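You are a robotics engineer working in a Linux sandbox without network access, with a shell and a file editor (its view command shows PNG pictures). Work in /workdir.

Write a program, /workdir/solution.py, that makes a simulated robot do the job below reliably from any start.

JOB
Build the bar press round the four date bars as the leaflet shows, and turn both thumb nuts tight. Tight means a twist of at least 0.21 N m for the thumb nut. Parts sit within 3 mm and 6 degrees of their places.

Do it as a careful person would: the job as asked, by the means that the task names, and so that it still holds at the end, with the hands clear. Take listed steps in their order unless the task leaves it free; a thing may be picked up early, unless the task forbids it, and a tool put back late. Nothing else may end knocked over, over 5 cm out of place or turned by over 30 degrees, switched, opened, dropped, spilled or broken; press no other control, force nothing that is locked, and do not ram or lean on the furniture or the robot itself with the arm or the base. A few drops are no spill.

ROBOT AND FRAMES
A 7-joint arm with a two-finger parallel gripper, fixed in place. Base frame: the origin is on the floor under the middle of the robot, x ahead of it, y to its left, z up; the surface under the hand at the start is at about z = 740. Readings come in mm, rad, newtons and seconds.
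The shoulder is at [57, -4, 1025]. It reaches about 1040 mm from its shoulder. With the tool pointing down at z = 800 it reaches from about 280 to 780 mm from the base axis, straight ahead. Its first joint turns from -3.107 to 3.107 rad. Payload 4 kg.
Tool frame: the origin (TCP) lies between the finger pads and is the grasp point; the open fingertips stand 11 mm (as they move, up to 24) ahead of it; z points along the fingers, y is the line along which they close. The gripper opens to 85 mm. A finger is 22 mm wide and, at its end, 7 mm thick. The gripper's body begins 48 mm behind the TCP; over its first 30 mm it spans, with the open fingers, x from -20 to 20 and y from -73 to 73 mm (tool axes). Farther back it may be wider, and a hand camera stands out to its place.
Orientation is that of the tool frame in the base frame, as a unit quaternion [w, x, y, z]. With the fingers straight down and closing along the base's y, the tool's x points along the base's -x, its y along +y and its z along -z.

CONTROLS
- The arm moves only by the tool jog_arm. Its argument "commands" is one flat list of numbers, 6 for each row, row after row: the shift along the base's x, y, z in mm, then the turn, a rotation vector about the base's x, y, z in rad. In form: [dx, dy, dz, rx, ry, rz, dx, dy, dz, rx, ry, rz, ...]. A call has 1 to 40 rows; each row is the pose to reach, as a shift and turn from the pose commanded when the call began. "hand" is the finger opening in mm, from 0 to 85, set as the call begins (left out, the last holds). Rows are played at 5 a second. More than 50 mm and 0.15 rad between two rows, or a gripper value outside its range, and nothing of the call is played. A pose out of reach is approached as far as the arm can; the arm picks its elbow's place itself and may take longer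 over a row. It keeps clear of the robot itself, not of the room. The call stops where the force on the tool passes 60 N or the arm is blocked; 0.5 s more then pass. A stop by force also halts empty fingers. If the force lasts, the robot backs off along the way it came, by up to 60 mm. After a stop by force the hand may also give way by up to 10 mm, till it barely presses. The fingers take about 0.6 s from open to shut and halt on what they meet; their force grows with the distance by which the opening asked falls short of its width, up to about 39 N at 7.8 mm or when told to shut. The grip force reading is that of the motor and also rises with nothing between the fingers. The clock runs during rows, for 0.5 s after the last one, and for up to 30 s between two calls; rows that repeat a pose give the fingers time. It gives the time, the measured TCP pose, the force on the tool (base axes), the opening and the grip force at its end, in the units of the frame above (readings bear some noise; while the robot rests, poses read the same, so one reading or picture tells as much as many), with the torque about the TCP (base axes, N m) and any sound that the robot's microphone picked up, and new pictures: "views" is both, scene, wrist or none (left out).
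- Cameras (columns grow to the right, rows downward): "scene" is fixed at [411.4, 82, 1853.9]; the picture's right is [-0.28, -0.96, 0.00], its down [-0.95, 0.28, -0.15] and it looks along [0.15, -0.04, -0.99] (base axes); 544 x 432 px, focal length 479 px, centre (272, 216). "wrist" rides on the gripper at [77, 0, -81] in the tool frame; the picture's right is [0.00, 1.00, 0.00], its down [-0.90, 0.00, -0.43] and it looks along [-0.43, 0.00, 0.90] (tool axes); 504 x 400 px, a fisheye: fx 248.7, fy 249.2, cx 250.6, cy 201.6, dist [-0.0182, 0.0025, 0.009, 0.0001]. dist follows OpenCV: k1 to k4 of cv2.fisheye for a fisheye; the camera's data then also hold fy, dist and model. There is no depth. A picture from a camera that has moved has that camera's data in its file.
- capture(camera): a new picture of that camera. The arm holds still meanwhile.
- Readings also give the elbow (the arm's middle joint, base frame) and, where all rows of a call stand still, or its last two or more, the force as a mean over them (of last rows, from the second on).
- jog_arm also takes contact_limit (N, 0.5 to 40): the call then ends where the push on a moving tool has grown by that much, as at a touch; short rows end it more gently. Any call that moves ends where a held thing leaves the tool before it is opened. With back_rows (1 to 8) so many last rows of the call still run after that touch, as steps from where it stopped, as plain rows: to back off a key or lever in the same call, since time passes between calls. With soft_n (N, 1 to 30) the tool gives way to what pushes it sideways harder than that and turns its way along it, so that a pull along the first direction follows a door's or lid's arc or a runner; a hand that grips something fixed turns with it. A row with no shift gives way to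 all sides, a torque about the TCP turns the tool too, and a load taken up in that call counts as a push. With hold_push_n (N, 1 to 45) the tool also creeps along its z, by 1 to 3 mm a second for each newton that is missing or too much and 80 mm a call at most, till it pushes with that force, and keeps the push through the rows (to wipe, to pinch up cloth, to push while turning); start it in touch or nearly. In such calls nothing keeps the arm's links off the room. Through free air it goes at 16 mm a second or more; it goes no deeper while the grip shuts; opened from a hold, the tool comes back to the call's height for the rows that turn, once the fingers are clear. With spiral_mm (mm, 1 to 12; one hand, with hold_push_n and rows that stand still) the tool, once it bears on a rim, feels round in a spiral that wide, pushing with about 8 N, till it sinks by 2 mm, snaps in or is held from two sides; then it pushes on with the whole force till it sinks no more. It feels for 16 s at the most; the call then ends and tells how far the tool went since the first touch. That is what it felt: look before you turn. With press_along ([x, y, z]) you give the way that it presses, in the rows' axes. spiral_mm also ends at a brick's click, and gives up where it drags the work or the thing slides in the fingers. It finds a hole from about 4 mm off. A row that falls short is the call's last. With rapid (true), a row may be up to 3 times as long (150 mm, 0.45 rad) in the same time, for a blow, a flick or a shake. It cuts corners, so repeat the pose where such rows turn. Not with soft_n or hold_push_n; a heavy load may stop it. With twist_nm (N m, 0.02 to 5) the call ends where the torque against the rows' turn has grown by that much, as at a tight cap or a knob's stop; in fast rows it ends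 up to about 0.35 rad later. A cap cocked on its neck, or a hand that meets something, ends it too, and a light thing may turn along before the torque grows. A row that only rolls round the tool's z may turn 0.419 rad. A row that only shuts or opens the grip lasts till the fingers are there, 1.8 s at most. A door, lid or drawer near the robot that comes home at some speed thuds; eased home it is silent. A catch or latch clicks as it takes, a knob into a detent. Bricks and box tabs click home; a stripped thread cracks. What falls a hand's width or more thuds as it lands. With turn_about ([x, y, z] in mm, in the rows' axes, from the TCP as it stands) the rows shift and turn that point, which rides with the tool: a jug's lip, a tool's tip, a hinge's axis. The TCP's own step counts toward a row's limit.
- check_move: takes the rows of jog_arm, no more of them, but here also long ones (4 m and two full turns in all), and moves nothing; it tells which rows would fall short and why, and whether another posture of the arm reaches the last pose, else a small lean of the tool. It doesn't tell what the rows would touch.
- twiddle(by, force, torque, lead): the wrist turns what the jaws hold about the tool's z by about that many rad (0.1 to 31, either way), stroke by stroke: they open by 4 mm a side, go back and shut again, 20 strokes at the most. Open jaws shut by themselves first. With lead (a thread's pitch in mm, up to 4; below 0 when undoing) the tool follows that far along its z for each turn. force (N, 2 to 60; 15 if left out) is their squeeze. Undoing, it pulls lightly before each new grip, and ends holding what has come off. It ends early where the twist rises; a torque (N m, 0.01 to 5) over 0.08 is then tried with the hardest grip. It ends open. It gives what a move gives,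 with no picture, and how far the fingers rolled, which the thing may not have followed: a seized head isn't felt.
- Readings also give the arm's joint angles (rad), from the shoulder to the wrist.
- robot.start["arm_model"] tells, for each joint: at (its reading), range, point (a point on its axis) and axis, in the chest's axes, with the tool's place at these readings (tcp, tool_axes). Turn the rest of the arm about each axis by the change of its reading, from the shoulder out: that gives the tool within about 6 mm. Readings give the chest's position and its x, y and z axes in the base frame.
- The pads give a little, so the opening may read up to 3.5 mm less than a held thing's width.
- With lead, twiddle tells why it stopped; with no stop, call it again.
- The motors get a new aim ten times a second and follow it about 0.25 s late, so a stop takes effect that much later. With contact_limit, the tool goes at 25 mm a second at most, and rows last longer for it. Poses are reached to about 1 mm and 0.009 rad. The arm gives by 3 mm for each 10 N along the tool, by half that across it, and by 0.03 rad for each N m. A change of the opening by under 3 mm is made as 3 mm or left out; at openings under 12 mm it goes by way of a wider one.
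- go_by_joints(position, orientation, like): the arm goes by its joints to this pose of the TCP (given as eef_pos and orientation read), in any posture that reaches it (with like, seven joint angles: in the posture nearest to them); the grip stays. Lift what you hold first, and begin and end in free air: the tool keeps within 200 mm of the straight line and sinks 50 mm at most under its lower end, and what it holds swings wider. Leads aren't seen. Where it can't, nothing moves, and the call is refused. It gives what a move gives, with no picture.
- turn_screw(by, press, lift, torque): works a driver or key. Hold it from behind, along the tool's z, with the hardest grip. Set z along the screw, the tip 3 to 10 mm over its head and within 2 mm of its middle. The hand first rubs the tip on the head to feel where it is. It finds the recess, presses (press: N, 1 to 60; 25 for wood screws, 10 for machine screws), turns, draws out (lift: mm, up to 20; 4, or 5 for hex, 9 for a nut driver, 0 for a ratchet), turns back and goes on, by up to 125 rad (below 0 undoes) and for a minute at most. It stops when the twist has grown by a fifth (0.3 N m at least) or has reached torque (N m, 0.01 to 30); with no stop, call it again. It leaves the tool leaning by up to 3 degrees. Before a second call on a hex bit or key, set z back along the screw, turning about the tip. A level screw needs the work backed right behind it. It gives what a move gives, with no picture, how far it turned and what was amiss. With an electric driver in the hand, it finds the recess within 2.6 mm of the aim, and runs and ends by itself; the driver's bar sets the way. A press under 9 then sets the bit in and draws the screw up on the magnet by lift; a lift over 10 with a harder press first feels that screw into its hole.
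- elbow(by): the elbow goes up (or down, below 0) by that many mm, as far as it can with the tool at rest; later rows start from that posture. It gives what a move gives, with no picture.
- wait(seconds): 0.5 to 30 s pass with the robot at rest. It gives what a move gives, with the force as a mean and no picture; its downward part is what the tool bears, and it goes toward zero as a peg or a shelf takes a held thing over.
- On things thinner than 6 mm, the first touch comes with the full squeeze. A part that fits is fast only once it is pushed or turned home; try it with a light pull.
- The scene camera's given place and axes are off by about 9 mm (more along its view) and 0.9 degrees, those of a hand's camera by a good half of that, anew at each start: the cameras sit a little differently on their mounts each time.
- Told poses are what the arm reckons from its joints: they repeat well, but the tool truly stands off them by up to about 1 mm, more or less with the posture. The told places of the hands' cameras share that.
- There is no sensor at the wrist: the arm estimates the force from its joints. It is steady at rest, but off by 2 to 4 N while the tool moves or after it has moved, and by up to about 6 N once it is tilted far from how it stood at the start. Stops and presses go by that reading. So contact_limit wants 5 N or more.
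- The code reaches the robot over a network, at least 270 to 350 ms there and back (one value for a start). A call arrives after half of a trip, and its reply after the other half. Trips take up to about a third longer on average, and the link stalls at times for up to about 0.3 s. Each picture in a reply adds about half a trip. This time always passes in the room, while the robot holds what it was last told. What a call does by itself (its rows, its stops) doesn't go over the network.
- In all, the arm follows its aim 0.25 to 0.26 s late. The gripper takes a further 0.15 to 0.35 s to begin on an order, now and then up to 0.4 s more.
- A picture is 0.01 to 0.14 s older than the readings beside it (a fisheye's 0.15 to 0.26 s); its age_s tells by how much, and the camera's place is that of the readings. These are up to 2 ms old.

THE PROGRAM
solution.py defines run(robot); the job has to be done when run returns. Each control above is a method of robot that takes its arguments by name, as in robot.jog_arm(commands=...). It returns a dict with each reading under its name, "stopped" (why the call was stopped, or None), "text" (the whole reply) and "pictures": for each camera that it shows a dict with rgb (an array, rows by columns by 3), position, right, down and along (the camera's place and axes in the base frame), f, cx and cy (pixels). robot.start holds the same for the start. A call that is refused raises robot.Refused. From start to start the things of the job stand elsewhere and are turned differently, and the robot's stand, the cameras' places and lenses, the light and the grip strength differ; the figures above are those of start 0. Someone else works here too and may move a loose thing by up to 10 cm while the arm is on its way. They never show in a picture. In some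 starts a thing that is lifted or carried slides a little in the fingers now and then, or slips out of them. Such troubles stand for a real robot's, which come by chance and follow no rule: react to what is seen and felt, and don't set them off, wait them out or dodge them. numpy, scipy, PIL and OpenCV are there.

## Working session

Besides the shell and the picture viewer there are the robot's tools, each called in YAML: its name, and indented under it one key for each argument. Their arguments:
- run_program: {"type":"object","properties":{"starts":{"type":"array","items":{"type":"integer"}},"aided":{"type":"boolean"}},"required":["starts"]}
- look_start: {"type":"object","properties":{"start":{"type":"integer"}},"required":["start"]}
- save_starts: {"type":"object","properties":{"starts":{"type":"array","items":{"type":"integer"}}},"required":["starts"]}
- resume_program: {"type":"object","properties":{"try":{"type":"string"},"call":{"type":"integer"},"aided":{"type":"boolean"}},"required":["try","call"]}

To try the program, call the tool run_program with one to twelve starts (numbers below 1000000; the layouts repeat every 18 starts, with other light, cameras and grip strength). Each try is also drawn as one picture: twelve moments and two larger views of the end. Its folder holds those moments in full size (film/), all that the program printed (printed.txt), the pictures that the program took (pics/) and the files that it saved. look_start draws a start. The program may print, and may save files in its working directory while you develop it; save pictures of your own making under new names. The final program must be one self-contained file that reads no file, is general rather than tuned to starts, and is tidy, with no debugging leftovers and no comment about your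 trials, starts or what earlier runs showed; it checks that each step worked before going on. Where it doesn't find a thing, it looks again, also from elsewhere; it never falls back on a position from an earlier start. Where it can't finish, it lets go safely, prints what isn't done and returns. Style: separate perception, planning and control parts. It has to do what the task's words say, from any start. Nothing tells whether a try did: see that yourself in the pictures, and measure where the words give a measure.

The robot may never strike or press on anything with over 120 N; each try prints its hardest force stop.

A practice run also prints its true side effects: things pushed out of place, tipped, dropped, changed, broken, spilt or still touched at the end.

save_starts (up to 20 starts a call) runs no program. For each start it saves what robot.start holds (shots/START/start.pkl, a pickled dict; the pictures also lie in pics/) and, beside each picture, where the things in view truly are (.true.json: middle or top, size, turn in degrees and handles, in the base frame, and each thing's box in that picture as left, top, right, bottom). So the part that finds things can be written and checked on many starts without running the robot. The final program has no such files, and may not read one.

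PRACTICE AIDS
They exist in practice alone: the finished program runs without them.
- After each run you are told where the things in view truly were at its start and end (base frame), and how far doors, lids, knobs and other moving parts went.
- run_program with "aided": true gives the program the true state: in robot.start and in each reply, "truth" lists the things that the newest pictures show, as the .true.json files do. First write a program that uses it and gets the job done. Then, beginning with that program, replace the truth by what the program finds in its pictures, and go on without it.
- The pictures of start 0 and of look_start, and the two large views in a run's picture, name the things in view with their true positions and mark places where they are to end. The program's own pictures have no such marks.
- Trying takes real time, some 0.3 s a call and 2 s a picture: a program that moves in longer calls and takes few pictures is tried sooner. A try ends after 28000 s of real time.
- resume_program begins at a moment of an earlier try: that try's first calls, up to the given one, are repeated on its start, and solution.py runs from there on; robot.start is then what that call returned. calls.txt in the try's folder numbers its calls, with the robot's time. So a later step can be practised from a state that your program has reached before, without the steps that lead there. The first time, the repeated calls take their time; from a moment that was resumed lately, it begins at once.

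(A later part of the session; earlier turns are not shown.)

```bash
cd /workdir; cat src/60_job.py
```

```text
# ======================================================================================================
# Control: the job
# ======================================================================================================

ATTEMPTS = 16
SAFE_RIGHT_LIMIT = -430.0  # as far as the arm goes to the right before it has seen the table
THREAD_PITCH = 1.25
NUT_TRAVEL = 6.3  # from where the thread takes to safely above the spacer
TIGHT = 0.28  # N m; well over the twist that is asked for


class Unfinished(Exception):
    """The job can't be taken any further."""


class Builder:
    def __init__(self, robot):
        self.arm = Arm(robot)
        self.scene = None
        self.setbacks = 0  # since the last part went in
        self.held = None  # the part in the hand
        self.pick = None  # the pick that took it
        self.grip = None  # its place in the tool's frame, as last measured

    # Looking

    def survey(self, again):
        options = {} if self.held else {"hand": 85}
        limit = self.scene.right_limit if self.scene else SAFE_RIGHT_LIMIT
        return [self.arm.look_from(tool, **options) for tool in survey_poses(self.arm.camera, again, limit)]

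    def get_bearings(self):
        """Finds the table, the base and the parts, and the camera's true place on the hand."""
        camera = self.arm.camera
        for again in range(4):
            views = self.survey(again)
            camera.balance(views)
            self.scene = scene = find_scene(views)
            if scene is None:
                continue
            round_base = [self.arm.look_from(tool) for tool in calibration_poses(camera, scene.base)]
            scene.base = calibrate(camera, scene.base, round_base + nearest_views(views, scene.base, 3))
            if scene.base.score > 0.5:
                scene.mats = [fit([mat], views, spread_of(4, 0.1, 0, 2))[0] for mat in scene.mats]
                scene.find_loose(views)
                return
            camera.mount = camera.told_mount
        raise Unfinished("the base wasn't found")

    def take_stock(self):
        """Looks the whole table over again."""
        for again in range(3):
            views = self.survey(self.setbacks + again)
            if self.scene.find_press(views):
                if not self.held:
                    base = self.scene.base
                    yaw = handier_yaw(base.centre, heading(base.place[:3, 1]))
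                    self.count_in(self.next_shape(), within_reach(tool_pose(base.centre, yaw)))
                    self.scene.find_loose(views, self.next_shape())
                    self.arm.skyline = self.scene.skyline
                return
        raise Unfinished("the press wasn't found again")

    def study(self, part):
        """Looks at a loose part from both sides and fits it anew."""
        views = [self.arm.look_from(tool, hand=60) for tool in study_poses(self.scene, part)]
        self.update(part, self.scene.settle(part, views, 4, self.others(part), toppled=True))
        return views

    def others(self, part):
        return [thing for thing in self.scene.things if thing is not part]

    @staticmethod
    def update(part, fitted):
        if fitted.score < FOUND:
            raise Trouble(f"the {part.shape.name} isn't where it was")
        part.place, part.score = fitted.place, fitted.score

    # Taking and putting down

    def plan(self, part):
        pick = plan_pick(self.scene, part)
        if pick is None:
            raise Trouble(f"there is no way to take the {part.shape.name}")
        return pick

    def take(self, part):
        """Looks at the part, takes it and lifts it."""
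        arm = self.arm
        views = self.study(part)
        for _ in range(3):
            pick = self.plan(part)
            back = (part.top + 10 - apply(pick.tool, Z * finger_reach(pick.opening))[2]) / -pick.tool[2, 2]
            before = pick.tool @ pose(-Z * min(back, 50))
            arm.travel(before, hand=pick.opening)
            if not arm.feel(before, 8, 8, look=True):
                raise Trouble(f"something is in the way above the {part.shape.name}")
            planned = Thing(part.shape, part.place)
            self.update(part, self.scene.settle(part, views + [arm.view()], 2, self.others(part)))
            if fit([part], [arm.view()], spread_of(1, 1, 1, 1), self.others(part))[0].score < FOUND:
                raise Trouble(f"the {part.shape.name} was moved")
            shift, turn = misfit(part, planned.place)
            if shift < 3 and turn < 5 * DEG:
                break
        goal = closest_equal(part, planned.place) @ inverse(planned.place) @ pick.tool
        if not arm.feel(goal, 3, 6) and arm.error(goal) > 4:
            arm.move(before)
            raise Trouble(f"the fingers didn't get round the {part.shape.name}")
        if part.top - apply(goal, Z * finger_reach(pick.handling.width))[2] < 5:
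            self.skim(pick)
        arm.set_hand(pick.handling.shut)
        self.scene.loose.remove(part)
        arm.skyline = self.scene.skyline
        off = inverse(arm.tool) @ goal
        pick.grip = pose(off[:3, 3] * (1, 0, 1), rotation_vector(off) * Y) @ pick.grip
        self.held, self.pick, self.grip = part, pick, pick.grip
        arm.load = apply(pick.grip, part.shape.skin)
        self.check_hold()
        arm.move(shifted(arm.tool, 20 * Z), 5)
        self.check_hold()
        arm.rise()
        self.check_hold()

    def skim(self, pick):
        """Feels for the ground beside a thin part, so that the fingertips will just slide on it as they shut."""
        arm, growth = self.arm, finger_reach(pick.handling.width) - finger_reach(pick.opening)
        arm.feel(shifted(arm.tool, -9 * Z), 0.5, 6)
        arm.move(shifted(arm.tool, Z * max(0, growth - 1.2)), 1)

    def holds_something(self):
        """Whether the fingers are held apart. Soft food hardly does that, so in doubt it is looked for."""
        handling = self.pick.handling
        if handling.squeeze:
            return self.arm.gap > handling.shut + 0.3 or self.refit_hold(self.arm.view())[0]
        return self.arm.gap > 1.5

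    def check_hold(self):
        if not (self.holds_something() and -3.5 < self.arm.gap - self.pick.handling.width < 3):
            raise Trouble(f"the {self.held.shape.name} isn't held as it should be (opening {self.arm.gap:.1f} mm)")

    def refit_hold(self, view):
        """Fits the held part in the view. Tells whether it shows there, and whether it has slid in the fingers."""
        fitted, slid = fit_held(self.held.shape, self.pick.grip, view, self.scene.press)
        if fitted.score < 0.3:
            return False, False
        self.grip = inverse(view.tool) @ fitted.place
        self.held.place, self.arm.load = fitted.place, apply(self.grip, self.held.shape.skin)
        if slid:
            self.pick.grip = self.grip
        return True, slid

    def measure_hold(self, view):
        """Makes sure that the part is still held, and how. Tells whether it has slid in the fingers."""
        self.check_hold()
        shows, slid = self.refit_hold(view)
        if not shows:
            raise Trouble(f"the {self.held.shape.name} doesn't show in the hand")
        return slid

    def forget_hold(self):
        self.held, self.arm.load = None, np.zeros((0, 3))

    def let_go(self):
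        """Opens the hand and draws it back."""
        arm, part = self.arm, self.held
        arm.set_hand(release_opening(self.pick.handling))
        part.place = arm.tool @ self.grip
        self.forget_hold()
        if tilt(arm.tool @ DOWN) > 30 * DEG:
            arm.move(arm.tool @ pose(-45 * Z), 8)
        arm.skyline = max(arm.skyline, part.top)
        arm.rise()

    def put_aside(self):
        """Puts the held part down on a free place, as near to upright as the hold allows."""
        arm, scene, part, handling = self.arm, self.scene, self.held, self.pick.handling
        for up in (Z if self.pick.up is None else self.pick.up, upward_axis(DOWN @ self.grip)):
            place = spare_place(scene, part.shape, self.grip, handling.width, up)
            if place is not None:
                break
        else:
            raise Unfinished(f"there is no room to put the {part.shape.name} down")
        self.refit_hold(arm.look_from(place @ inverse(self.grip)))
        if self.holds_something() and arm.feel(shifted(place, 10 * Z) @ inverse(self.grip), 8, 8, look=True):
            self.refit_hold(arm.view())
            if arm.feel(shifted(place, 3 * Z) @ inverse(self.grip), 3, 8):
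                arm.feel(shifted(arm.tool, -Z * (2 if handling.squeeze else 8)), 0.5, 5)
        if not self.holds_something():
            raise Trouble(f"the {part.shape.name} has left the hand")
        self.let_go()
        scene.loose.append(right_way_up(scene.rested(part)))

    def free_hand(self):
        if self.held and self.holds_something():
            self.put_aside()
        self.forget_hold()

    def withdraw(self):
        """Leaves the hand empty and clear of everything."""
        try:
            self.free_hand()
        except (Trouble, Unfinished):
            if self.holds_something():
                self.arm.feel(shifted(self.arm.tool, -Z * (apply(self.arm.tool, self.arm.load)[:, 2].min() - TABLE_Z)), 5)
                self.let_go()
        self.arm.rise()

    # Building

    def over_seat(self):
        """Brings the held part above its seat and looks at both. Gives the seat, in the base's frame, and the drop."""
        arm, scene, shape = self.arm, self.scene, self.held.shape
        for _ in range(4):
            _, seat, drop = best_seat(Room(scene), shape, self.grip, free_seats(scene, shape))
            if seat is None or (shape is NUT and (tilt(self.grip @ DOWN) > 4 * DEG or abs(self.grip[0, 3]) > 2.5)):
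                break
            before = scene.base.place
            view = arm.look_from(seat @ inverse(self.grip))
            slid = self.measure_hold(view)
            if not scene.follow_press([view], spread_of(3, 0.3, 0.1, 1.5), [self.held]):
                self.take_stock()
            elif misfit(scene.base, before)[0] < 8 and not slid:
                return inverse(before) @ seat, drop
        return None, None

    def tool_for(self, seat, height, offset=(0, 0, 0)):
        """The tool's pose that holds the part at this height over the seat."""
        return shifted(self.scene.base.place @ seat, offset + Z * height) @ inverse(self.grip)

    def height_over(self, seat):
        return (inverse(self.scene.base.place @ seat) @ self.arm.tool @ self.grip)[2, 3]

    def aim(self, seat, offset):
        """Measures the held part against the press from a little above the rim, and brings it down to the rim.

        The joints have some play, so every step goes downward.
        """
        arm, rim = self.arm, self.pick.handling.rim
        for _ in range(3):
            arm.feel(self.tool_for(seat, rim + 12), 8, 8, look=True)
            view = arm.view()
            slid = self.measure_hold(view)
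            if not self.scene.follow_press([view], spread_of(1.5, 0.3, 0.1, 0.7), [self.held]):
                raise Trouble("the press was moved")
            if not slid:
                break
        arm.feel(self.tool_for(seat, rim + 3, offset), 3, 8)

    def lower(self, seat, drop, offset):
        """Lowers the held part from the rim to this height over its seat. Tells whether it got there."""
        arm, shape, rim = self.arm, self.held.shape, self.pick.handling.rim
        if not arm.feel(self.tool_for(seat, max(drop, rim - 6), offset), 1, 8):
            if shape in (SPACER, BEAM):
                arm.jog([[0] * 6] * 2, hold_push_n=8, spiral_mm=3)
            if self.height_over(seat) > rim - 3.5:
                return False
        if shape in (WALL, PLATE, BEAM) and self.measure_hold(arm.view()):
            return False  # one end has caught and turned it in the fingers
        arm.feel(shifted(arm.tool, -Z * (self.height_over(seat) - (drop or -4))), 1.5, 8)
        return self.height_over(seat) < max(drop + 2.5, min(rim - 9.5, 8))

    def insert(self, seat, drop):
        """Puts the held part into its seat, trying round about where it catches on the rim."""
        arm, shape = self.arm, self.held.shape
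        for offset in [np.zeros(3)] + retry_offsets(shape, self.scene.base.place @ seat):
            self.aim(seat, offset)
            if self.lower(seat, drop, offset):
                return
            arm.move(shifted(arm.tool, Z * (self.pick.handling.rim + 20 - self.height_over(seat))), 5)
        raise Trouble(f"the {shape.name} doesn't go in")

    def count_in(self, shape, tool):
        """Looks at the free seats for this kind of part from above, and counts what sits there to the press."""
        scene, before = self.scene, len(self.scene.built)
        views = [self.arm.look_from(tool) for tool in pair_of_poses(tool)]
        guesses = [Thing(shape, seat) for seat in free_seats(scene, shape)]
        scene.follow_press(views, spread_of(1.5, 0.3, 0.1, 0.7), guesses)
        for seat in free_seats(scene, shape):
            part = scene.seated(shape, seat, views)
            if part is not None:
                scene.built.append(part)
        return len(scene.built) > before

    def build_in(self, shape):
        """Takes one part of this kind and builds it in, or sets it up so that it can be."""
        parts = sorted((thing for thing in self.scene.loose if thing.shape is shape),
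                       key=lambda thing: np.linalg.norm(thing.centre - SHOULDER) + 500 * tilt(thing.place))
        if not parts:
            raise Trouble(f"no {shape.name} is to be seen")
        self.take(parts[self.setbacks // 2 % len(parts)])
        seat, drop = self.over_seat() if self.pick.up is None else (None, None)
        if seat is None:
            return self.put_aside()
        if shape is NUT:
            self.start_nut(seat)
        else:
            self.insert(seat, drop)
            if shape is WALL:  # its pins leave it some play, which the cells can do with
                self.arm.move(shifted(self.arm.tool, -1.8 * (self.scene.base.place @ seat)[:3, 1]), 1)
            self.let_go()
        if not self.count_in(shape, self.arm.tool):
            raise Trouble(f"the {shape.name} doesn't sit in its place")

    def pull_base_near(self):
        """Draws the base closer by its near stud if the far one is out of reach."""
        arm, scene = self.arm, self.scene
        pull = pull_needed(scene)
        if not pull.any():
            return
        stud = min((apply(scene.base.place, (x, 0, STUD_TOP - 22)) for x in (-STUD_X, STUD_X)),
                   key=lambda point: np.linalg.norm(point - SHOULDER))
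        tool = tool_pose(stud, heading(pull) + np.pi / 2)
        if scene.follow_press([arm.look_from(tool, hand=40)], spread_of(3, 0.3, 0.1, 1.5)) and arm.feel(tool, 5):
            arm.set_hand(0)
            arm.move(shifted(arm.tool, pull), 2)
            arm.set_hand(40)
            scene.move_press(shifted(scene.base.place, pull))
        arm.rise(look=True)
        if not scene.follow_press([arm.view()], spread_of(4, 0.3, 0.1, 3)):
            self.take_stock()

    # The nuts

    def touch_down(self, seat, offset):
        """Lowers the held nut onto its stud. Gives the height at which it touches."""
        self.arm.feel(self.tool_for(seat, self.pick.handling.rim - 6, offset), 0.5, 6)
        return self.arm.tool[2, 3]

    def start_nut(self, seat):
        """Sets the held nut on its stud and runs it down till it nearly bears."""
        arm, rim = self.arm, self.pick.handling.rim
        beside = 2.5 * arm.tool[:3, 1]
        self.aim(seat, beside)
        stud_top = self.touch_down(seat, beside)
        for offset in retry_offsets(NUT, seat):
            arm.move(self.tool_for(seat, rim + 15), 5)
            self.aim(seat, offset)
            if self.touch_down(seat, offset) > stud_top - 1.3:
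                arm.jog([[0] * 6] * 2, hold_push_n=8, spiral_mm=2)
                arm.jog([[0] * 6] * 4, hold_push_n=2)
            if arm.tool[2, 3] < stud_top - 1.3:
                break
        else:
            raise Trouble("the nut doesn't go onto the stud")
        self.forget_hold()
        self.run_down(NUT_TRAVEL, 15)

    def run_down(self, way, squeeze):
        """Turns the nut between the fingers down by this many mm, or till it is tight. Tells whether it is."""
        arm, left, stop = self.arm, way / THREAD_PITCH * 2 * np.pi, ""
        while left > 0.5 and not stop:
            reply = arm.twiddle(by=min(left, 31), lead=THREAD_PITCH, torque=TIGHT, force=squeeze)
            left -= max(reply["fingers rolled"], 1)
            stop = reply["stopped"] or ""
        arm.rise()
        return "rose to the torque" in stop

    def tighten(self):
        """Turns the two nuts down in turn, a little at a time, so that the beam stays level."""
        arm, scene = self.arm, self.scene
        nuts = [thing for thing in scene.built if thing.shape is NUT]
        tight = 0
        for nut in 14 * nuts:
            yaw = middle_yaw(nut.centre)
            views = [arm.look_from(tool, hand=42) for tool in pair_of_poses(arm.above(tool_pose(nut.centre, yaw)))[::-1]]
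            if not scene.follow_press(views, spread_of(3, 0.3, 0.1, 1.5)):
                self.take_stock()
                continue
            nut.place = fit([nut], views, spread_of(0.3, 3, 0.1, 0), scene.press)[0].place
            arm.feel(tool_pose(nut.place[:3, 3] + Z * (HANDLING[NUT].tip + finger_reach(29)), yaw), 4, 8)
            tight = tight + 1 if self.run_down(0.5, 60) else 0
            if tight == 4:
                if any(nut.place[2, 3] > TABLE_Z + SEAT_HEIGHTS[NUT] + 3.5 for nut in nuts):
                    raise Unfinished("a nut is tight before it is home")
                return True
        raise Unfinished("the nuts don't get tight")

    # The whole job

    def missing(self):
        """The kinds of the parts that aren't built in yet, in the leaflet's order."""
        built = [thing.shape for thing in self.scene.built] if self.scene else []
        return [shape for shape, count in PARTS.items() for _ in range(count - built.count(shape))]

    def next_shape(self):
        return next(iter(self.missing()), None)

    def step(self, upset):
        """Takes the job one step further. Tells whether that was the last."""
        if upset:
            self.free_hand()
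            self.take_stock()
        if not self.missing():
            return self.tighten()
        self.build_in(self.next_shape())
        return False

    def build(self):
        self.arm.unfold()
        self.get_bearings()
        self.pull_base_near()
        done = upset = False
        while not done:
            if self.setbacks >= ATTEMPTS:
                raise Unfinished("too many attempts have failed")
            before = len(self.missing())
            try:
                done, upset = self.step(upset), False
            except Trouble as trouble:
                print(f"{trouble}; looking again")
                upset = True
            self.setbacks = 0 if len(self.missing()) < before else self.setbacks + 1


def run(robot):
    builder = Builder(robot)
    try:
        builder.build()
        print("The press is built and both nuts are tight.")
    except (Unfinished, Trouble) as reason:
        left = ", ".join(shape.name for shape in builder.missing()) or "nothing"
        print(f"Not finished: {reason}. The press isn't screwed down. Not built in: {left}.")
    builder.withdraw()
```

```bash
cd /workdir; cat src/40_plan.py
```

```text
# ======================================================================================================
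# Planning
# ======================================================================================================

DOWN = pose(turn=Y * np.pi)
SHOULDER = np.array([60.0, 0.0, 1025.0])
WRIST_LENGTH = 310.0
UPPER_ARM, FOREARM = 420.0, 314.0
EASY_REACH, FULL_REACH = 712.0, 724.0  # from the shoulder to the wrist
HEADROOM = 14.0  # between the highest thing and the travelling hand or its load
WIDEST = 80.0  # that the fingers can take
LEAFLET_SLOPE = 60 * DEG


@dataclass
class Handling:
    """How a kind of part is held and put in."""
    width: float  # between the pads
    tip: float  # the fingertips' height over its foot
    offsets: tuple  # where along it the fingers may take it
    rim: float  # the height over its seat at which it enters
    squeeze: float = 0.0  # by how much soft food is squeezed; hard parts get the full grip

    @property
    def shut(self):
        return self.width - self.squeeze if self.squeeze else 0.0


HANDLING = {
    WALL: Handling(16, 4, (0, 17.5, -17.5, 35, -35), 15),
    PLATE: Handling(4, 12.5, (0, 6, -6, 12, -12, 22, -22), 28),
    BAR: Handling(27, 8, (0, 6, -6, 12, -12, 18, -18), 32, squeeze=1.1),
    BLOCK: Handling(18, 14.5, (0, 8, -8), 12),
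    BEAM: Handling(28, 2.5, (0, 20, -20, 35, -35), 37),
    SPACER: Handling(22, 2, (0,), 23),
    NUT: Handling(29, 4.7, (0,), 11),
}
FLOOR = BASE_TOP + 0.7
SEAT_HEIGHTS = {WALL: FLOOR, PLATE: FLOOR, BAR: FLOOR, BLOCK: FLOOR + 20, BEAM: FLOOR + 54, SPACER: FLOOR + 68,
                NUT: FLOOR + 80.3}


def all_seats(scene, shape):
    """The places of this kind of part in the press; plates and cells go by the walls as they stand."""
    base, height = scene.base.place, SEAT_HEIGHTS[shape]
    if shape is WALL:
        return [base @ pose((0, -PIN_Y, height)), base @ pose((0, PIN_Y, height), Z * np.pi)]
    if shape is BEAM:
        return [base @ pose(Z * height)]
    if shape in (SPACER, NUT):
        return [base @ pose((x, 0, height)) for x in (-STUD_X, STUD_X)]
    right, left = sorted((inverse(base) @ wall.place for wall in scene.built if wall.shape is WALL),
                         key=lambda wall: wall[1, 3])
    seats = []
    for x in GROOVES if shape is PLATE else CELLS:
        one, two = apply(right, (x, 8, 28)), apply(left, (-x, 8, 28))
        seats.append(base @ pose((*(one + two)[:2] / 2, height), Z * heading(two - one)))
    return seats


def free_seats(scene, shape):
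    taken = [thing.place[:2, 3] for thing in scene.built if thing.shape is shape]
    return [seat for seat in all_seats(scene, shape) if all(np.linalg.norm(seat[:2, 3] - t) > 12 for t in taken)]


def lean_and_yaw(tool):
    """Splits the tool's turn into a yaw of the tool pointing down and a lean that follows it."""
    lean = turn_between(-Z, tool[:3, 2])
    return lean, heading((pose(turn=-lean) @ tool @ DOWN)[:3, 0])


def tool_pose(position, yaw, lean=(0, 0, 0)):
    return pose(position, lean) @ pose(turn=Z * yaw) @ DOWN


def middle_yaw(position):
    """The yaw at which the last joint stands in the middle of its range."""
    return np.pi + heading(position - SHOULDER)


def handier_yaw(position, yaw):
    """This yaw or its opposite, whichever leaves the last joint more room."""
    return min((yaw, yaw + np.pi), key=lambda yaw: abs(wrap(yaw - middle_yaw(position))))


def wrist_offset(tool):
    return apply(tool, -WRIST_LENGTH * Z) - SHOULDER


def within_reach(tool):
    """The pose, leaning as far as it must for the arm to reach it with ease."""
    while np.linalg.norm(wrist_offset(tool)) > EASY_REACH and tool[2, 2] < -0.5:
        axis = unit(np.cross(tool[:3, 2], wrist_offset(tool)))
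        tool = nudged(tool, pose(tool[:3, 3]), np.array([0, 0, 0, *axis * 0.01]))
    return tool


def wrist_angles(tool):
    """The angles of the last three joints with the elbow straight up, in degrees."""
    wrist = wrist_offset(tool)
    reach = np.linalg.norm(wrist)
    bent = np.arccos(np.clip((reach ** 2 + FOREARM ** 2 - UPPER_ARM ** 2) / (2 * reach * FOREARM), -1, 1))
    forearm = pose(turn=Z * heading(wrist)) @ pose(turn=Y * (np.arccos(wrist[2] / reach) + bent))
    turn = (inverse(forearm) @ tool)[:3, :3]
    return np.array([heading(turn[:, 2]), np.arccos(np.clip(turn[2, 2], -1, 1)), heading(turn[2])]) / DEG


def posture_cost(tool):
    wrist = wrist_offset(tool)
    swivel, bend, turn = 0, 0, abs(wrap(lean_and_yaw(tool)[1] - middle_yaw(tool[:3, 3]))) / DEG
    if tilt(tool @ DOWN) > 30 * DEG:
        swivel, bend, turn = np.abs(wrist_angles(tool))
    if np.linalg.norm(wrist) > FULL_REACH or np.hypot(*wrist[:2]) < 240 or swivel > 90 or bend > 108 or turn > 155:
        return np.inf
    strain = 0.3 * max(0, np.linalg.norm(wrist) - EASY_REACH) + 0.1 * max(0, swivel - 60)
    return strain + 0.01 * turn + 0.1 * max(0, turn - 115)


@functools.lru_cache(maxsize=None)
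def hand_points(gap):
    spacings = [10] + 2 * [4, 6, 8, 8] + [20, 30, 12]
    return np.vstack([solid.surface(spacing) for solid, spacing in zip(gripper(gap) + WRIST, spacings)])


class Room:
    """What the hand has to keep clear of."""

    def __init__(self, scene, without=None):
        self.scene = scene
        supports = scene.mats + scene.racks
        self.solids = [(solid, 2.0 if thing in supports else 5.0)
                       for thing in scene.things if thing is not without for solid in thing.solids()]
        self.middles = np.array([solid.place[:3, 3] for solid, _ in self.solids])
        self.radii = np.array([np.linalg.norm(solid.half) for solid, _ in self.solids])

    def crowding(self, points):
        """0 if the points are well clear, more the tighter it gets, and infinite where they touch."""
        height = points[:, 2] - TABLE_Z
        leaflet = height * np.cos(LEAFLET_SLOPE) - (points[:, 0] - self.scene.high[0] + 10) * np.sin(LEAFLET_SLOPE)
        gaps = [(height.min(), 2.0), (leaflet.min(), 8.0), (points[:, 1].min() - self.scene.right_limit, 8.0)]
        points = points[height < STUD_TOP + 15]
        if len(points):
            outside = np.maximum(0, np.maximum(points.min(0) - self.middles, self.middles - points.max(0)))
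            near = np.flatnonzero(np.linalg.norm(outside, axis=1) < self.radii + 5)
            gaps += [(self.solids[k][0].distance(points).min(), self.solids[k][1]) for k in near]
        if min(gap for gap, _ in gaps) < 0.8:
            return np.inf
        return sum(0.5 * max(0, wanted - gap) ** 2 for gap, wanted in gaps)

    def cost(self, tool, gap, way=Z):
        """How hard it is for the hand to stand there with this opening, coming from that way."""
        cost = posture_cost(tool)
        for back in (0, 20) if np.isfinite(cost) else ():
            cost += self.crowding(apply(shifted(tool, back * way), hand_points(round(gap))))
        return cost


@dataclass
class Pick:
    tool: np.ndarray
    opening: float
    grip: np.ndarray  # the part's place in the tool's frame once it is held
    handling: Handling
    cost: float
    up: np.ndarray = None  # if the part is only taken to be put down again: which of its axes is to point up then


def release_opening(handling):
    return min(85, max(handling.width + 6, 13))


def best_seat(room, shape, grip, seats):
    """The cost and the place of the seat that is best reached with this grip. Soft food is let go above it."""
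    handling = HANDLING[shape]
    options = [(np.inf, None, None)]
    goals = [(seat, goal) for seat in seats for goal in shape.equals(seat)]
    for seat, goal in sorted(goals, key=lambda pair: posture_cost(pair[1] @ inverse(grip)))[:8]:
        for more in (0, 2, 4) if shape is BAR else (0,):
            drop = handling.rim - handling.tip + 2.5 + more if shape is BAR else 0
            tool = shifted(goal, drop * Z) @ inverse(grip)
            cost = room.cost(tool, release_opening(handling)) + 2 * more
            cost += posture_cost(shifted(tool, Z * (handling.rim + 5 - drop))) + 0.2 * tilt(tool @ DOWN) / DEG
            options.append((cost, goal, drop))
    return min(options, key=lambda option: option[0])


def retry_offsets(shape, seat):
    """Offsets from the seat to try in turn, first along the line on which this kind of part has the least play."""
    axes = (Y, X) if shape is PLATE else (X, Y)
    step = 1.2 if shape.colour == "brown" else 0.8
    return [np.zeros(3)] + [seat[:3, :3] @ (side * step * axis) for axis in axes for side in (1, -1)]


def grasps(shape):
    """The tool's poses in the part's frame that hold it, each with a cost, cheapest first."""
    handling = HANDLING[shape]
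    pitches = (0, 8, -8, 16, -16, 24, -24) if shape.turns <= 2 else (0, 10, -10)
    options = []
    for yaw, offset, pitch, higher in itertools.product(np.arange(max(2, shape.turns)) * 2 * np.pi / max(2, shape.turns),
                                                        handling.offsets, pitches, (0, 2, 4, 7)):
        tip = pose((offset, 0, handling.tip + higher), Z * yaw) @ pose(turn=Y * pitch * DEG) @ DOWN
        cost = 0.3 * abs(offset) + abs(pitch) * (3 if shape.turns > 2 else 0.25) + 1.5 * higher
        options.append((cost, tip @ pose(-Z * finger_reach(handling.width))))
    return sorted(options, key=lambda option: option[0])


def best_approach(room, tool, handling, rolls):
    """The cost, pose and opening for taking hold there. Rolled fingers set the part straight as they shut."""
    pads = tool @ pose(Z * (finger_reach(handling.width) - 6))
    best = (np.inf, None, None)
    for roll, spare in itertools.product(rolls, (18, 12, 8)):
        rolled = nudged(tool, pads, np.array([0, 0, 0, roll * DEG, 0, 0]))
        opening = min(85, handling.width + spare + abs(roll) / 3)
        cost = 0.7 * abs(roll) + 0.04 * (18 - spare) ** 2 + 0.1 * tilt(rolled @ DOWN) / DEG
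        if cost + posture_cost(rolled) < best[0]:
            way = -rolled[:3, 2]
            cost += room.cost(rolled, opening, way)
            cost += room.crowding(apply(rolled, hand_points(round(handling.width + 2))))
            best = min(best, (cost, rolled, opening), key=lambda option: option[0])
    return best


def plan_upright_pick(scene, part, seats):
    """The best way to take an upright part so that it can go into one of the seats, or None."""
    room, handling, best = Room(scene, part), HANDLING[part.shape], None
    for cost, grasp in grasps(part.shape):
        if best and cost > best.cost - 0.5:
            break
        taking, tool, opening = best_approach(room, part.place @ grasp, handling, (0, 5, -5, 10, -10, 15, -15, 20, -20))
        cost += taking
        if np.isfinite(cost):
            cost += best_seat(room, part.shape, inverse(grasp), seats)[0]
        if cost < (best.cost if best else np.inf):
            best = Pick(tool, opening, inverse(grasp), handling, cost)
    return best


def turns_needed(shape, up):
    """How often a part that lies with this axis of its own upward has yet to be taken and turned by a quarter.

    A hand can only turn a part about the line along which it closes, so long parts go by way of standing on end.
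    """
    axis = np.argmax(np.abs(up))
    if axis == 2:
        return 2 if shape in ONE_WAY_UP and up[2] < 0 else 0
    return 2 if shape.size[0] > WIDEST and axis == 1 or shape is BLOCK and axis == 0 else 1


def pinched(shape, tip):
    """What lies between the pads with the fingertips there, in the part's frame: its area and its ends along y."""
    pads = apply(tip, np.stack(np.meshgrid(np.arange(-10.5, 11), 0, np.arange(-29.5, 0)), -1).reshape(-1, 3))
    axis, inside, ends = tip[:3, 1], False, [np.inf, -np.inf]
    for solid in shape.solids:
        middle, half = (solid.place[:3, 3] - tip[:3, 3]) @ axis, abs(solid.half @ axis)
        touched = solid.distance(pads + middle * axis) < 0
        if touched.any():
            inside, ends = inside | touched, [min(ends[0], middle - half), max(ends[1], middle + half)]
    return np.sum(inside), ends


def any_grasps(part):
    """The ways to pinch a part however it lies: each with a cost, the width, and the tool's pose in the part's frame."""
    shape, up = part.shape, part.place[2, :3]
    level = unit(np.cross(up, Z) + 1e-6 * X)
    axes = [X, Y, Z] if shape.turns <= 2 else [level] if abs(up[2]) < 0.98 else circle(8)[:4]
    for axis in [axis for axis in axes if abs(axis @ up) < 0.77]:
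        rise = unit(up - axis * (axis @ up))
        floor = (shape.skin @ rise).min() + 1
        offsets = (0,) if shape.turns > 2 or abs(axis[0]) > 0.5 else (0, 0.2, -0.2, 0.35, -0.35)
        for pitch, offset, deep, higher in itertools.product((0, 10, -10, 20, -20, 35, -35, 45, -45, 55, -55), offsets,
                                                             (7, 3, -1), (0, 4, 9, 15)):
            along = -pose(turn=axis * pitch * DEG)[:3, :3] @ rise
            tip = shape.centre + offset * shape.size[0] * X + deep * along
            tip = tip + rise * (higher + max(0, floor + 11 * abs(np.sin(pitch * DEG)) - tip @ rise))
            tip = pose(tip, np.column_stack([np.cross(axis, along), axis, along]))
            area, (one, other) = pinched(shape, tip)
            if area >= 5 and other - one <= WIDEST:
                cost = 40 / np.sqrt(area) + 25 * (area < 25) + 0.2 * abs(offset) * shape.size[0] + 0.3 * higher
                grasp = tip @ pose((0, (one + other) / 2, -finger_reach(other - one)))
                yield cost, other - one, grasp
                yield cost, other - one, grasp @ pose(turn=Z * np.pi)


def laid_down(shape, grip, width, up):
    """The place on z = 0 of the held part with this axis upward; it lies higher where the hand is in the way."""
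    place = shape.resting(turn_between(up, Z) if up[2] > -0.5 else X * np.pi)
    drop = max(0, 1.5 - apply(place @ inverse(grip), hand_points(round(width)))[:, 2].min())
    return shifted(place, drop * Z), drop


def plan_turn_over(scene, part):
    """The way to take a part that can't be built in as it lies which leaves it best off when put down, or None."""
    room, shape, options = Room(scene, part), part.shape, []
    for cost, width, grasp in any_grasps(part):
        across = Z if abs(grasp[2, 1]) < 0.5 else X
        for up in [side * axis for side in (1, -1) for axis in (across, np.cross(across, grasp[:3, 1]))]:
            lean = np.arccos(np.clip(-up @ grasp[:3, 2], -1, 1)) / DEG
            if lean < 92:
                strain = 0.15 * lean + 0.3 * max(0, lean - 58)
                options.append((cost + strain + 60 * turns_needed(shape, up), width, grasp, up))
    best = None
    for cost, width, grasp, up in sorted(options, key=lambda option: option[0]):
        if best and cost > best.cost - 2:
            break
        handling = Handling(width, 0, (0,), 0, HANDLING[shape].squeeze)
        taking, tool, opening = best_approach(room, part.place @ grasp, handling, (0,))
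        if np.isfinite(taking):
            place, drop = laid_down(shape, inverse(grasp), width, up)
            palm = apply(grasp, hand_points(round(opening)))
            clear = min(solid.distance(palm).min() for solid in shape.solids) > 2
            if clear and drop <= (0 if abs(up[0]) > 0.5 else 5) and (not best or cost + taking + 2 * drop < best.cost):
                best = Pick(tool, opening, inverse(grasp), handling, cost + taking + 2 * drop, up)
    return best


def plan_pick(scene, part):
    """The best way to take the part: if it can be, so that it goes straight into the press. Or None."""
    upright = tilt(part.place) < 35 * DEG
    return upright and plan_upright_pick(scene, part, free_seats(scene, part.shape)) or plan_turn_over(scene, part)


def spare_places(scene, shape, grip, width, up):
    """The free and flat places on which the held part can be put down with this axis upward, handiest first."""
    room, rest = Room(scene), laid_down(shape, grip, width, up)[0]
    outline = apply(rest, shape.skin[::3]) * (1, 1, 0)
    outline = outline + (25 if abs(up[0]) > 0.5 else 12) * unit(outline)
    grid = np.meshgrid(*[np.arange(low + 50, high - 40, 20) for low, high in zip(scene.low, scene.high)], 0)
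    options = []
    for spot, yaw in itertools.product(np.stack(grid, -1).reshape(-1, 3), np.arange(12) * np.pi / 6):
        place = pose(spot, Z * yaw)
        points = apply(place, outline)
        edge = min((points[:, :2] - scene.low).min(), (scene.high - points[:, :2]).min())
        cost = posture_cost(shifted(place, Z * TABLE_Z) @ rest @ inverse(grip))
        cost += 0.03 * abs(np.linalg.norm((spot - SHOULDER)[:2]) - 470) + 0.1 * max(0, 70 - edge)
        if edge > 10 and np.isfinite(cost):
            options.append((cost, place, points))
    for _, place, points in sorted(options, key=lambda option: option[0]):
        ground = scene.ground(points, scene.mats + scene.racks + [scene.base])
        if np.ptp(ground) < 1 and ground[0] < TABLE_Z + MAT.size[2] + 1 and room.crowding(points + Z * (ground[0] + 9)) < 1:
            place = shifted(place, Z * ground[0]) @ rest
            tool = place @ inverse(grip)
            if room.cost(tool, min(85, width + 18), -tool[:3, 2]) + posture_cost(raised(tool, load=apply(grip, shape.skin))) < 15:
                yield place


def spare_place(scene, shape, grip, width, up):
    """A place to put the held part down, if possible one from which it can be taken a step further. Or None."""
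    places = list(itertools.islice(spare_places(scene, shape, grip, width, up), 0, 60, 5))
    for place in places:
        pick = plan_pick(scene, right_way_up(Thing(shape, place)))
        if pick and (pick.up is None or turns_needed(shape, pick.up) < turns_needed(shape, up)):
            return place
    return places[0] if places else None


def raised(tool, skyline=TABLE_Z + STUD_TOP, load=np.zeros((0, 3))):
    """The pose, as high as it must be for the hand and these points of its load to pass over the skyline."""
    lowest = apply(tool, np.vstack([load, hand_points(40)]))[:, 2].min()
    return shifted(tool, Z * max(0, skyline + HEADROOM - lowest))


def camera_at(camera, position, yaw, pitch=0.0):
    """The tool's pose that puts the camera there; the pitch swings its view from the fingers outward."""
    tool = tool_pose((0, 0, 0), yaw) @ pose(turn=Y * pitch)
    for _ in range(3):
        tool = within_reach(shifted(tool, position - apply(tool, camera.mount[:3, 3])))
    return tool


def left_of(limit, tool):
    """The pose, shifted as far as it must be for the hand and the wrist to stay to the left of this y."""
    return shifted(tool, Y * max(0, limit + 20 - apply(tool, hand_points(85))[:, 1].min()))


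def survey_poses(camera, again, limit):
    """Views that together show the table; they differ each time that it is looked over again."""
    shift = np.array([35 * np.sin(2.1 * again), 35 * np.sin(1.3 * again), TABLE_Z + 320 - 30 * (again % 2)])
    spots = [(490, 120), (490, 380), (690, 360), (720, 120), (720, -120), (690, -340), (490, -340), (490, -120)]
    return [left_of(limit, camera_at(camera, (x, y, 0) + shift, np.pi)) for x, y in spots]


def calibration_poses(camera, base):
    """Views of the base from all round, with the tool leaning this way and that."""
    top = apply(base.place, Z * BASE_TOP)
    poses = []
    for yaw, pitch, height in ((-130, 22, 230), (-70, -8, 215), (-40, 28, 200), (0, 5, 260), (40, 28, 200),
                               (70, -8, 215), (130, 22, 230)):
        yaw = middle_yaw(top) + yaw * DEG
        sight = (tool_pose((0, 0, 0), yaw) @ pose(turn=Y * (pitch + 14) * DEG) @ camera.mount)[:3, 2]
        tool = camera_at(camera, top + sight * height / sight[2], yaw, pitch * DEG)
        poses.append(within_reach(raised(tool)))
    return poses


def study_poses(scene, part):
    """Two views of a loose part, one from either side."""
    along = part.place[:3, 0] if abs(part.place[2, 0]) < 0.7 else part.place[:3, 2]
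    yaw = heading(along) if part.shape.turns <= 2 else middle_yaw(part.centre)
    over = raised(tool_pose(part.centre, handier_yaw(part.centre, yaw)), scene.skyline)
    room, chosen = Room(scene), []
    for side in (-1, 1):
        poses = [left_of(scene.right_limit, raised(within_reach(over @ pose((-15, side * by, 0))), scene.skyline))
                 for by in (60, 30, 0, -25)]
        clear = [tool for tool in poses if room.crowding(apply(tool, hand_points(60))) < 5]
        chosen.append((clear or poses[2:])[0])
    return chosen


def pair_of_poses(tool):
    """This pose and one that looks at the same spot from more straight above."""
    return tool, within_reach(shifted(tool, -60 * unit(tool[:3, 0] * (1, 1, 0))))


def pull_needed(scene):
    """The shift of the base that brings its far stud within the reach of a hand that points straight down."""
    studs = [tool_pose(seat[:3, 3] + Z * (HANDLING[NUT].rim + 35), 0) for seat in all_seats(scene, NUT)]
    far = max((wrist_offset(tool) for tool in studs), key=np.linalg.norm)
    if np.linalg.norm(far) < FULL_REACH - 2:
        return np.zeros(3)
    return -unit(far * (1, 1, 0)) * min(40, np.linalg.norm(far) - EASY_REACH)
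```

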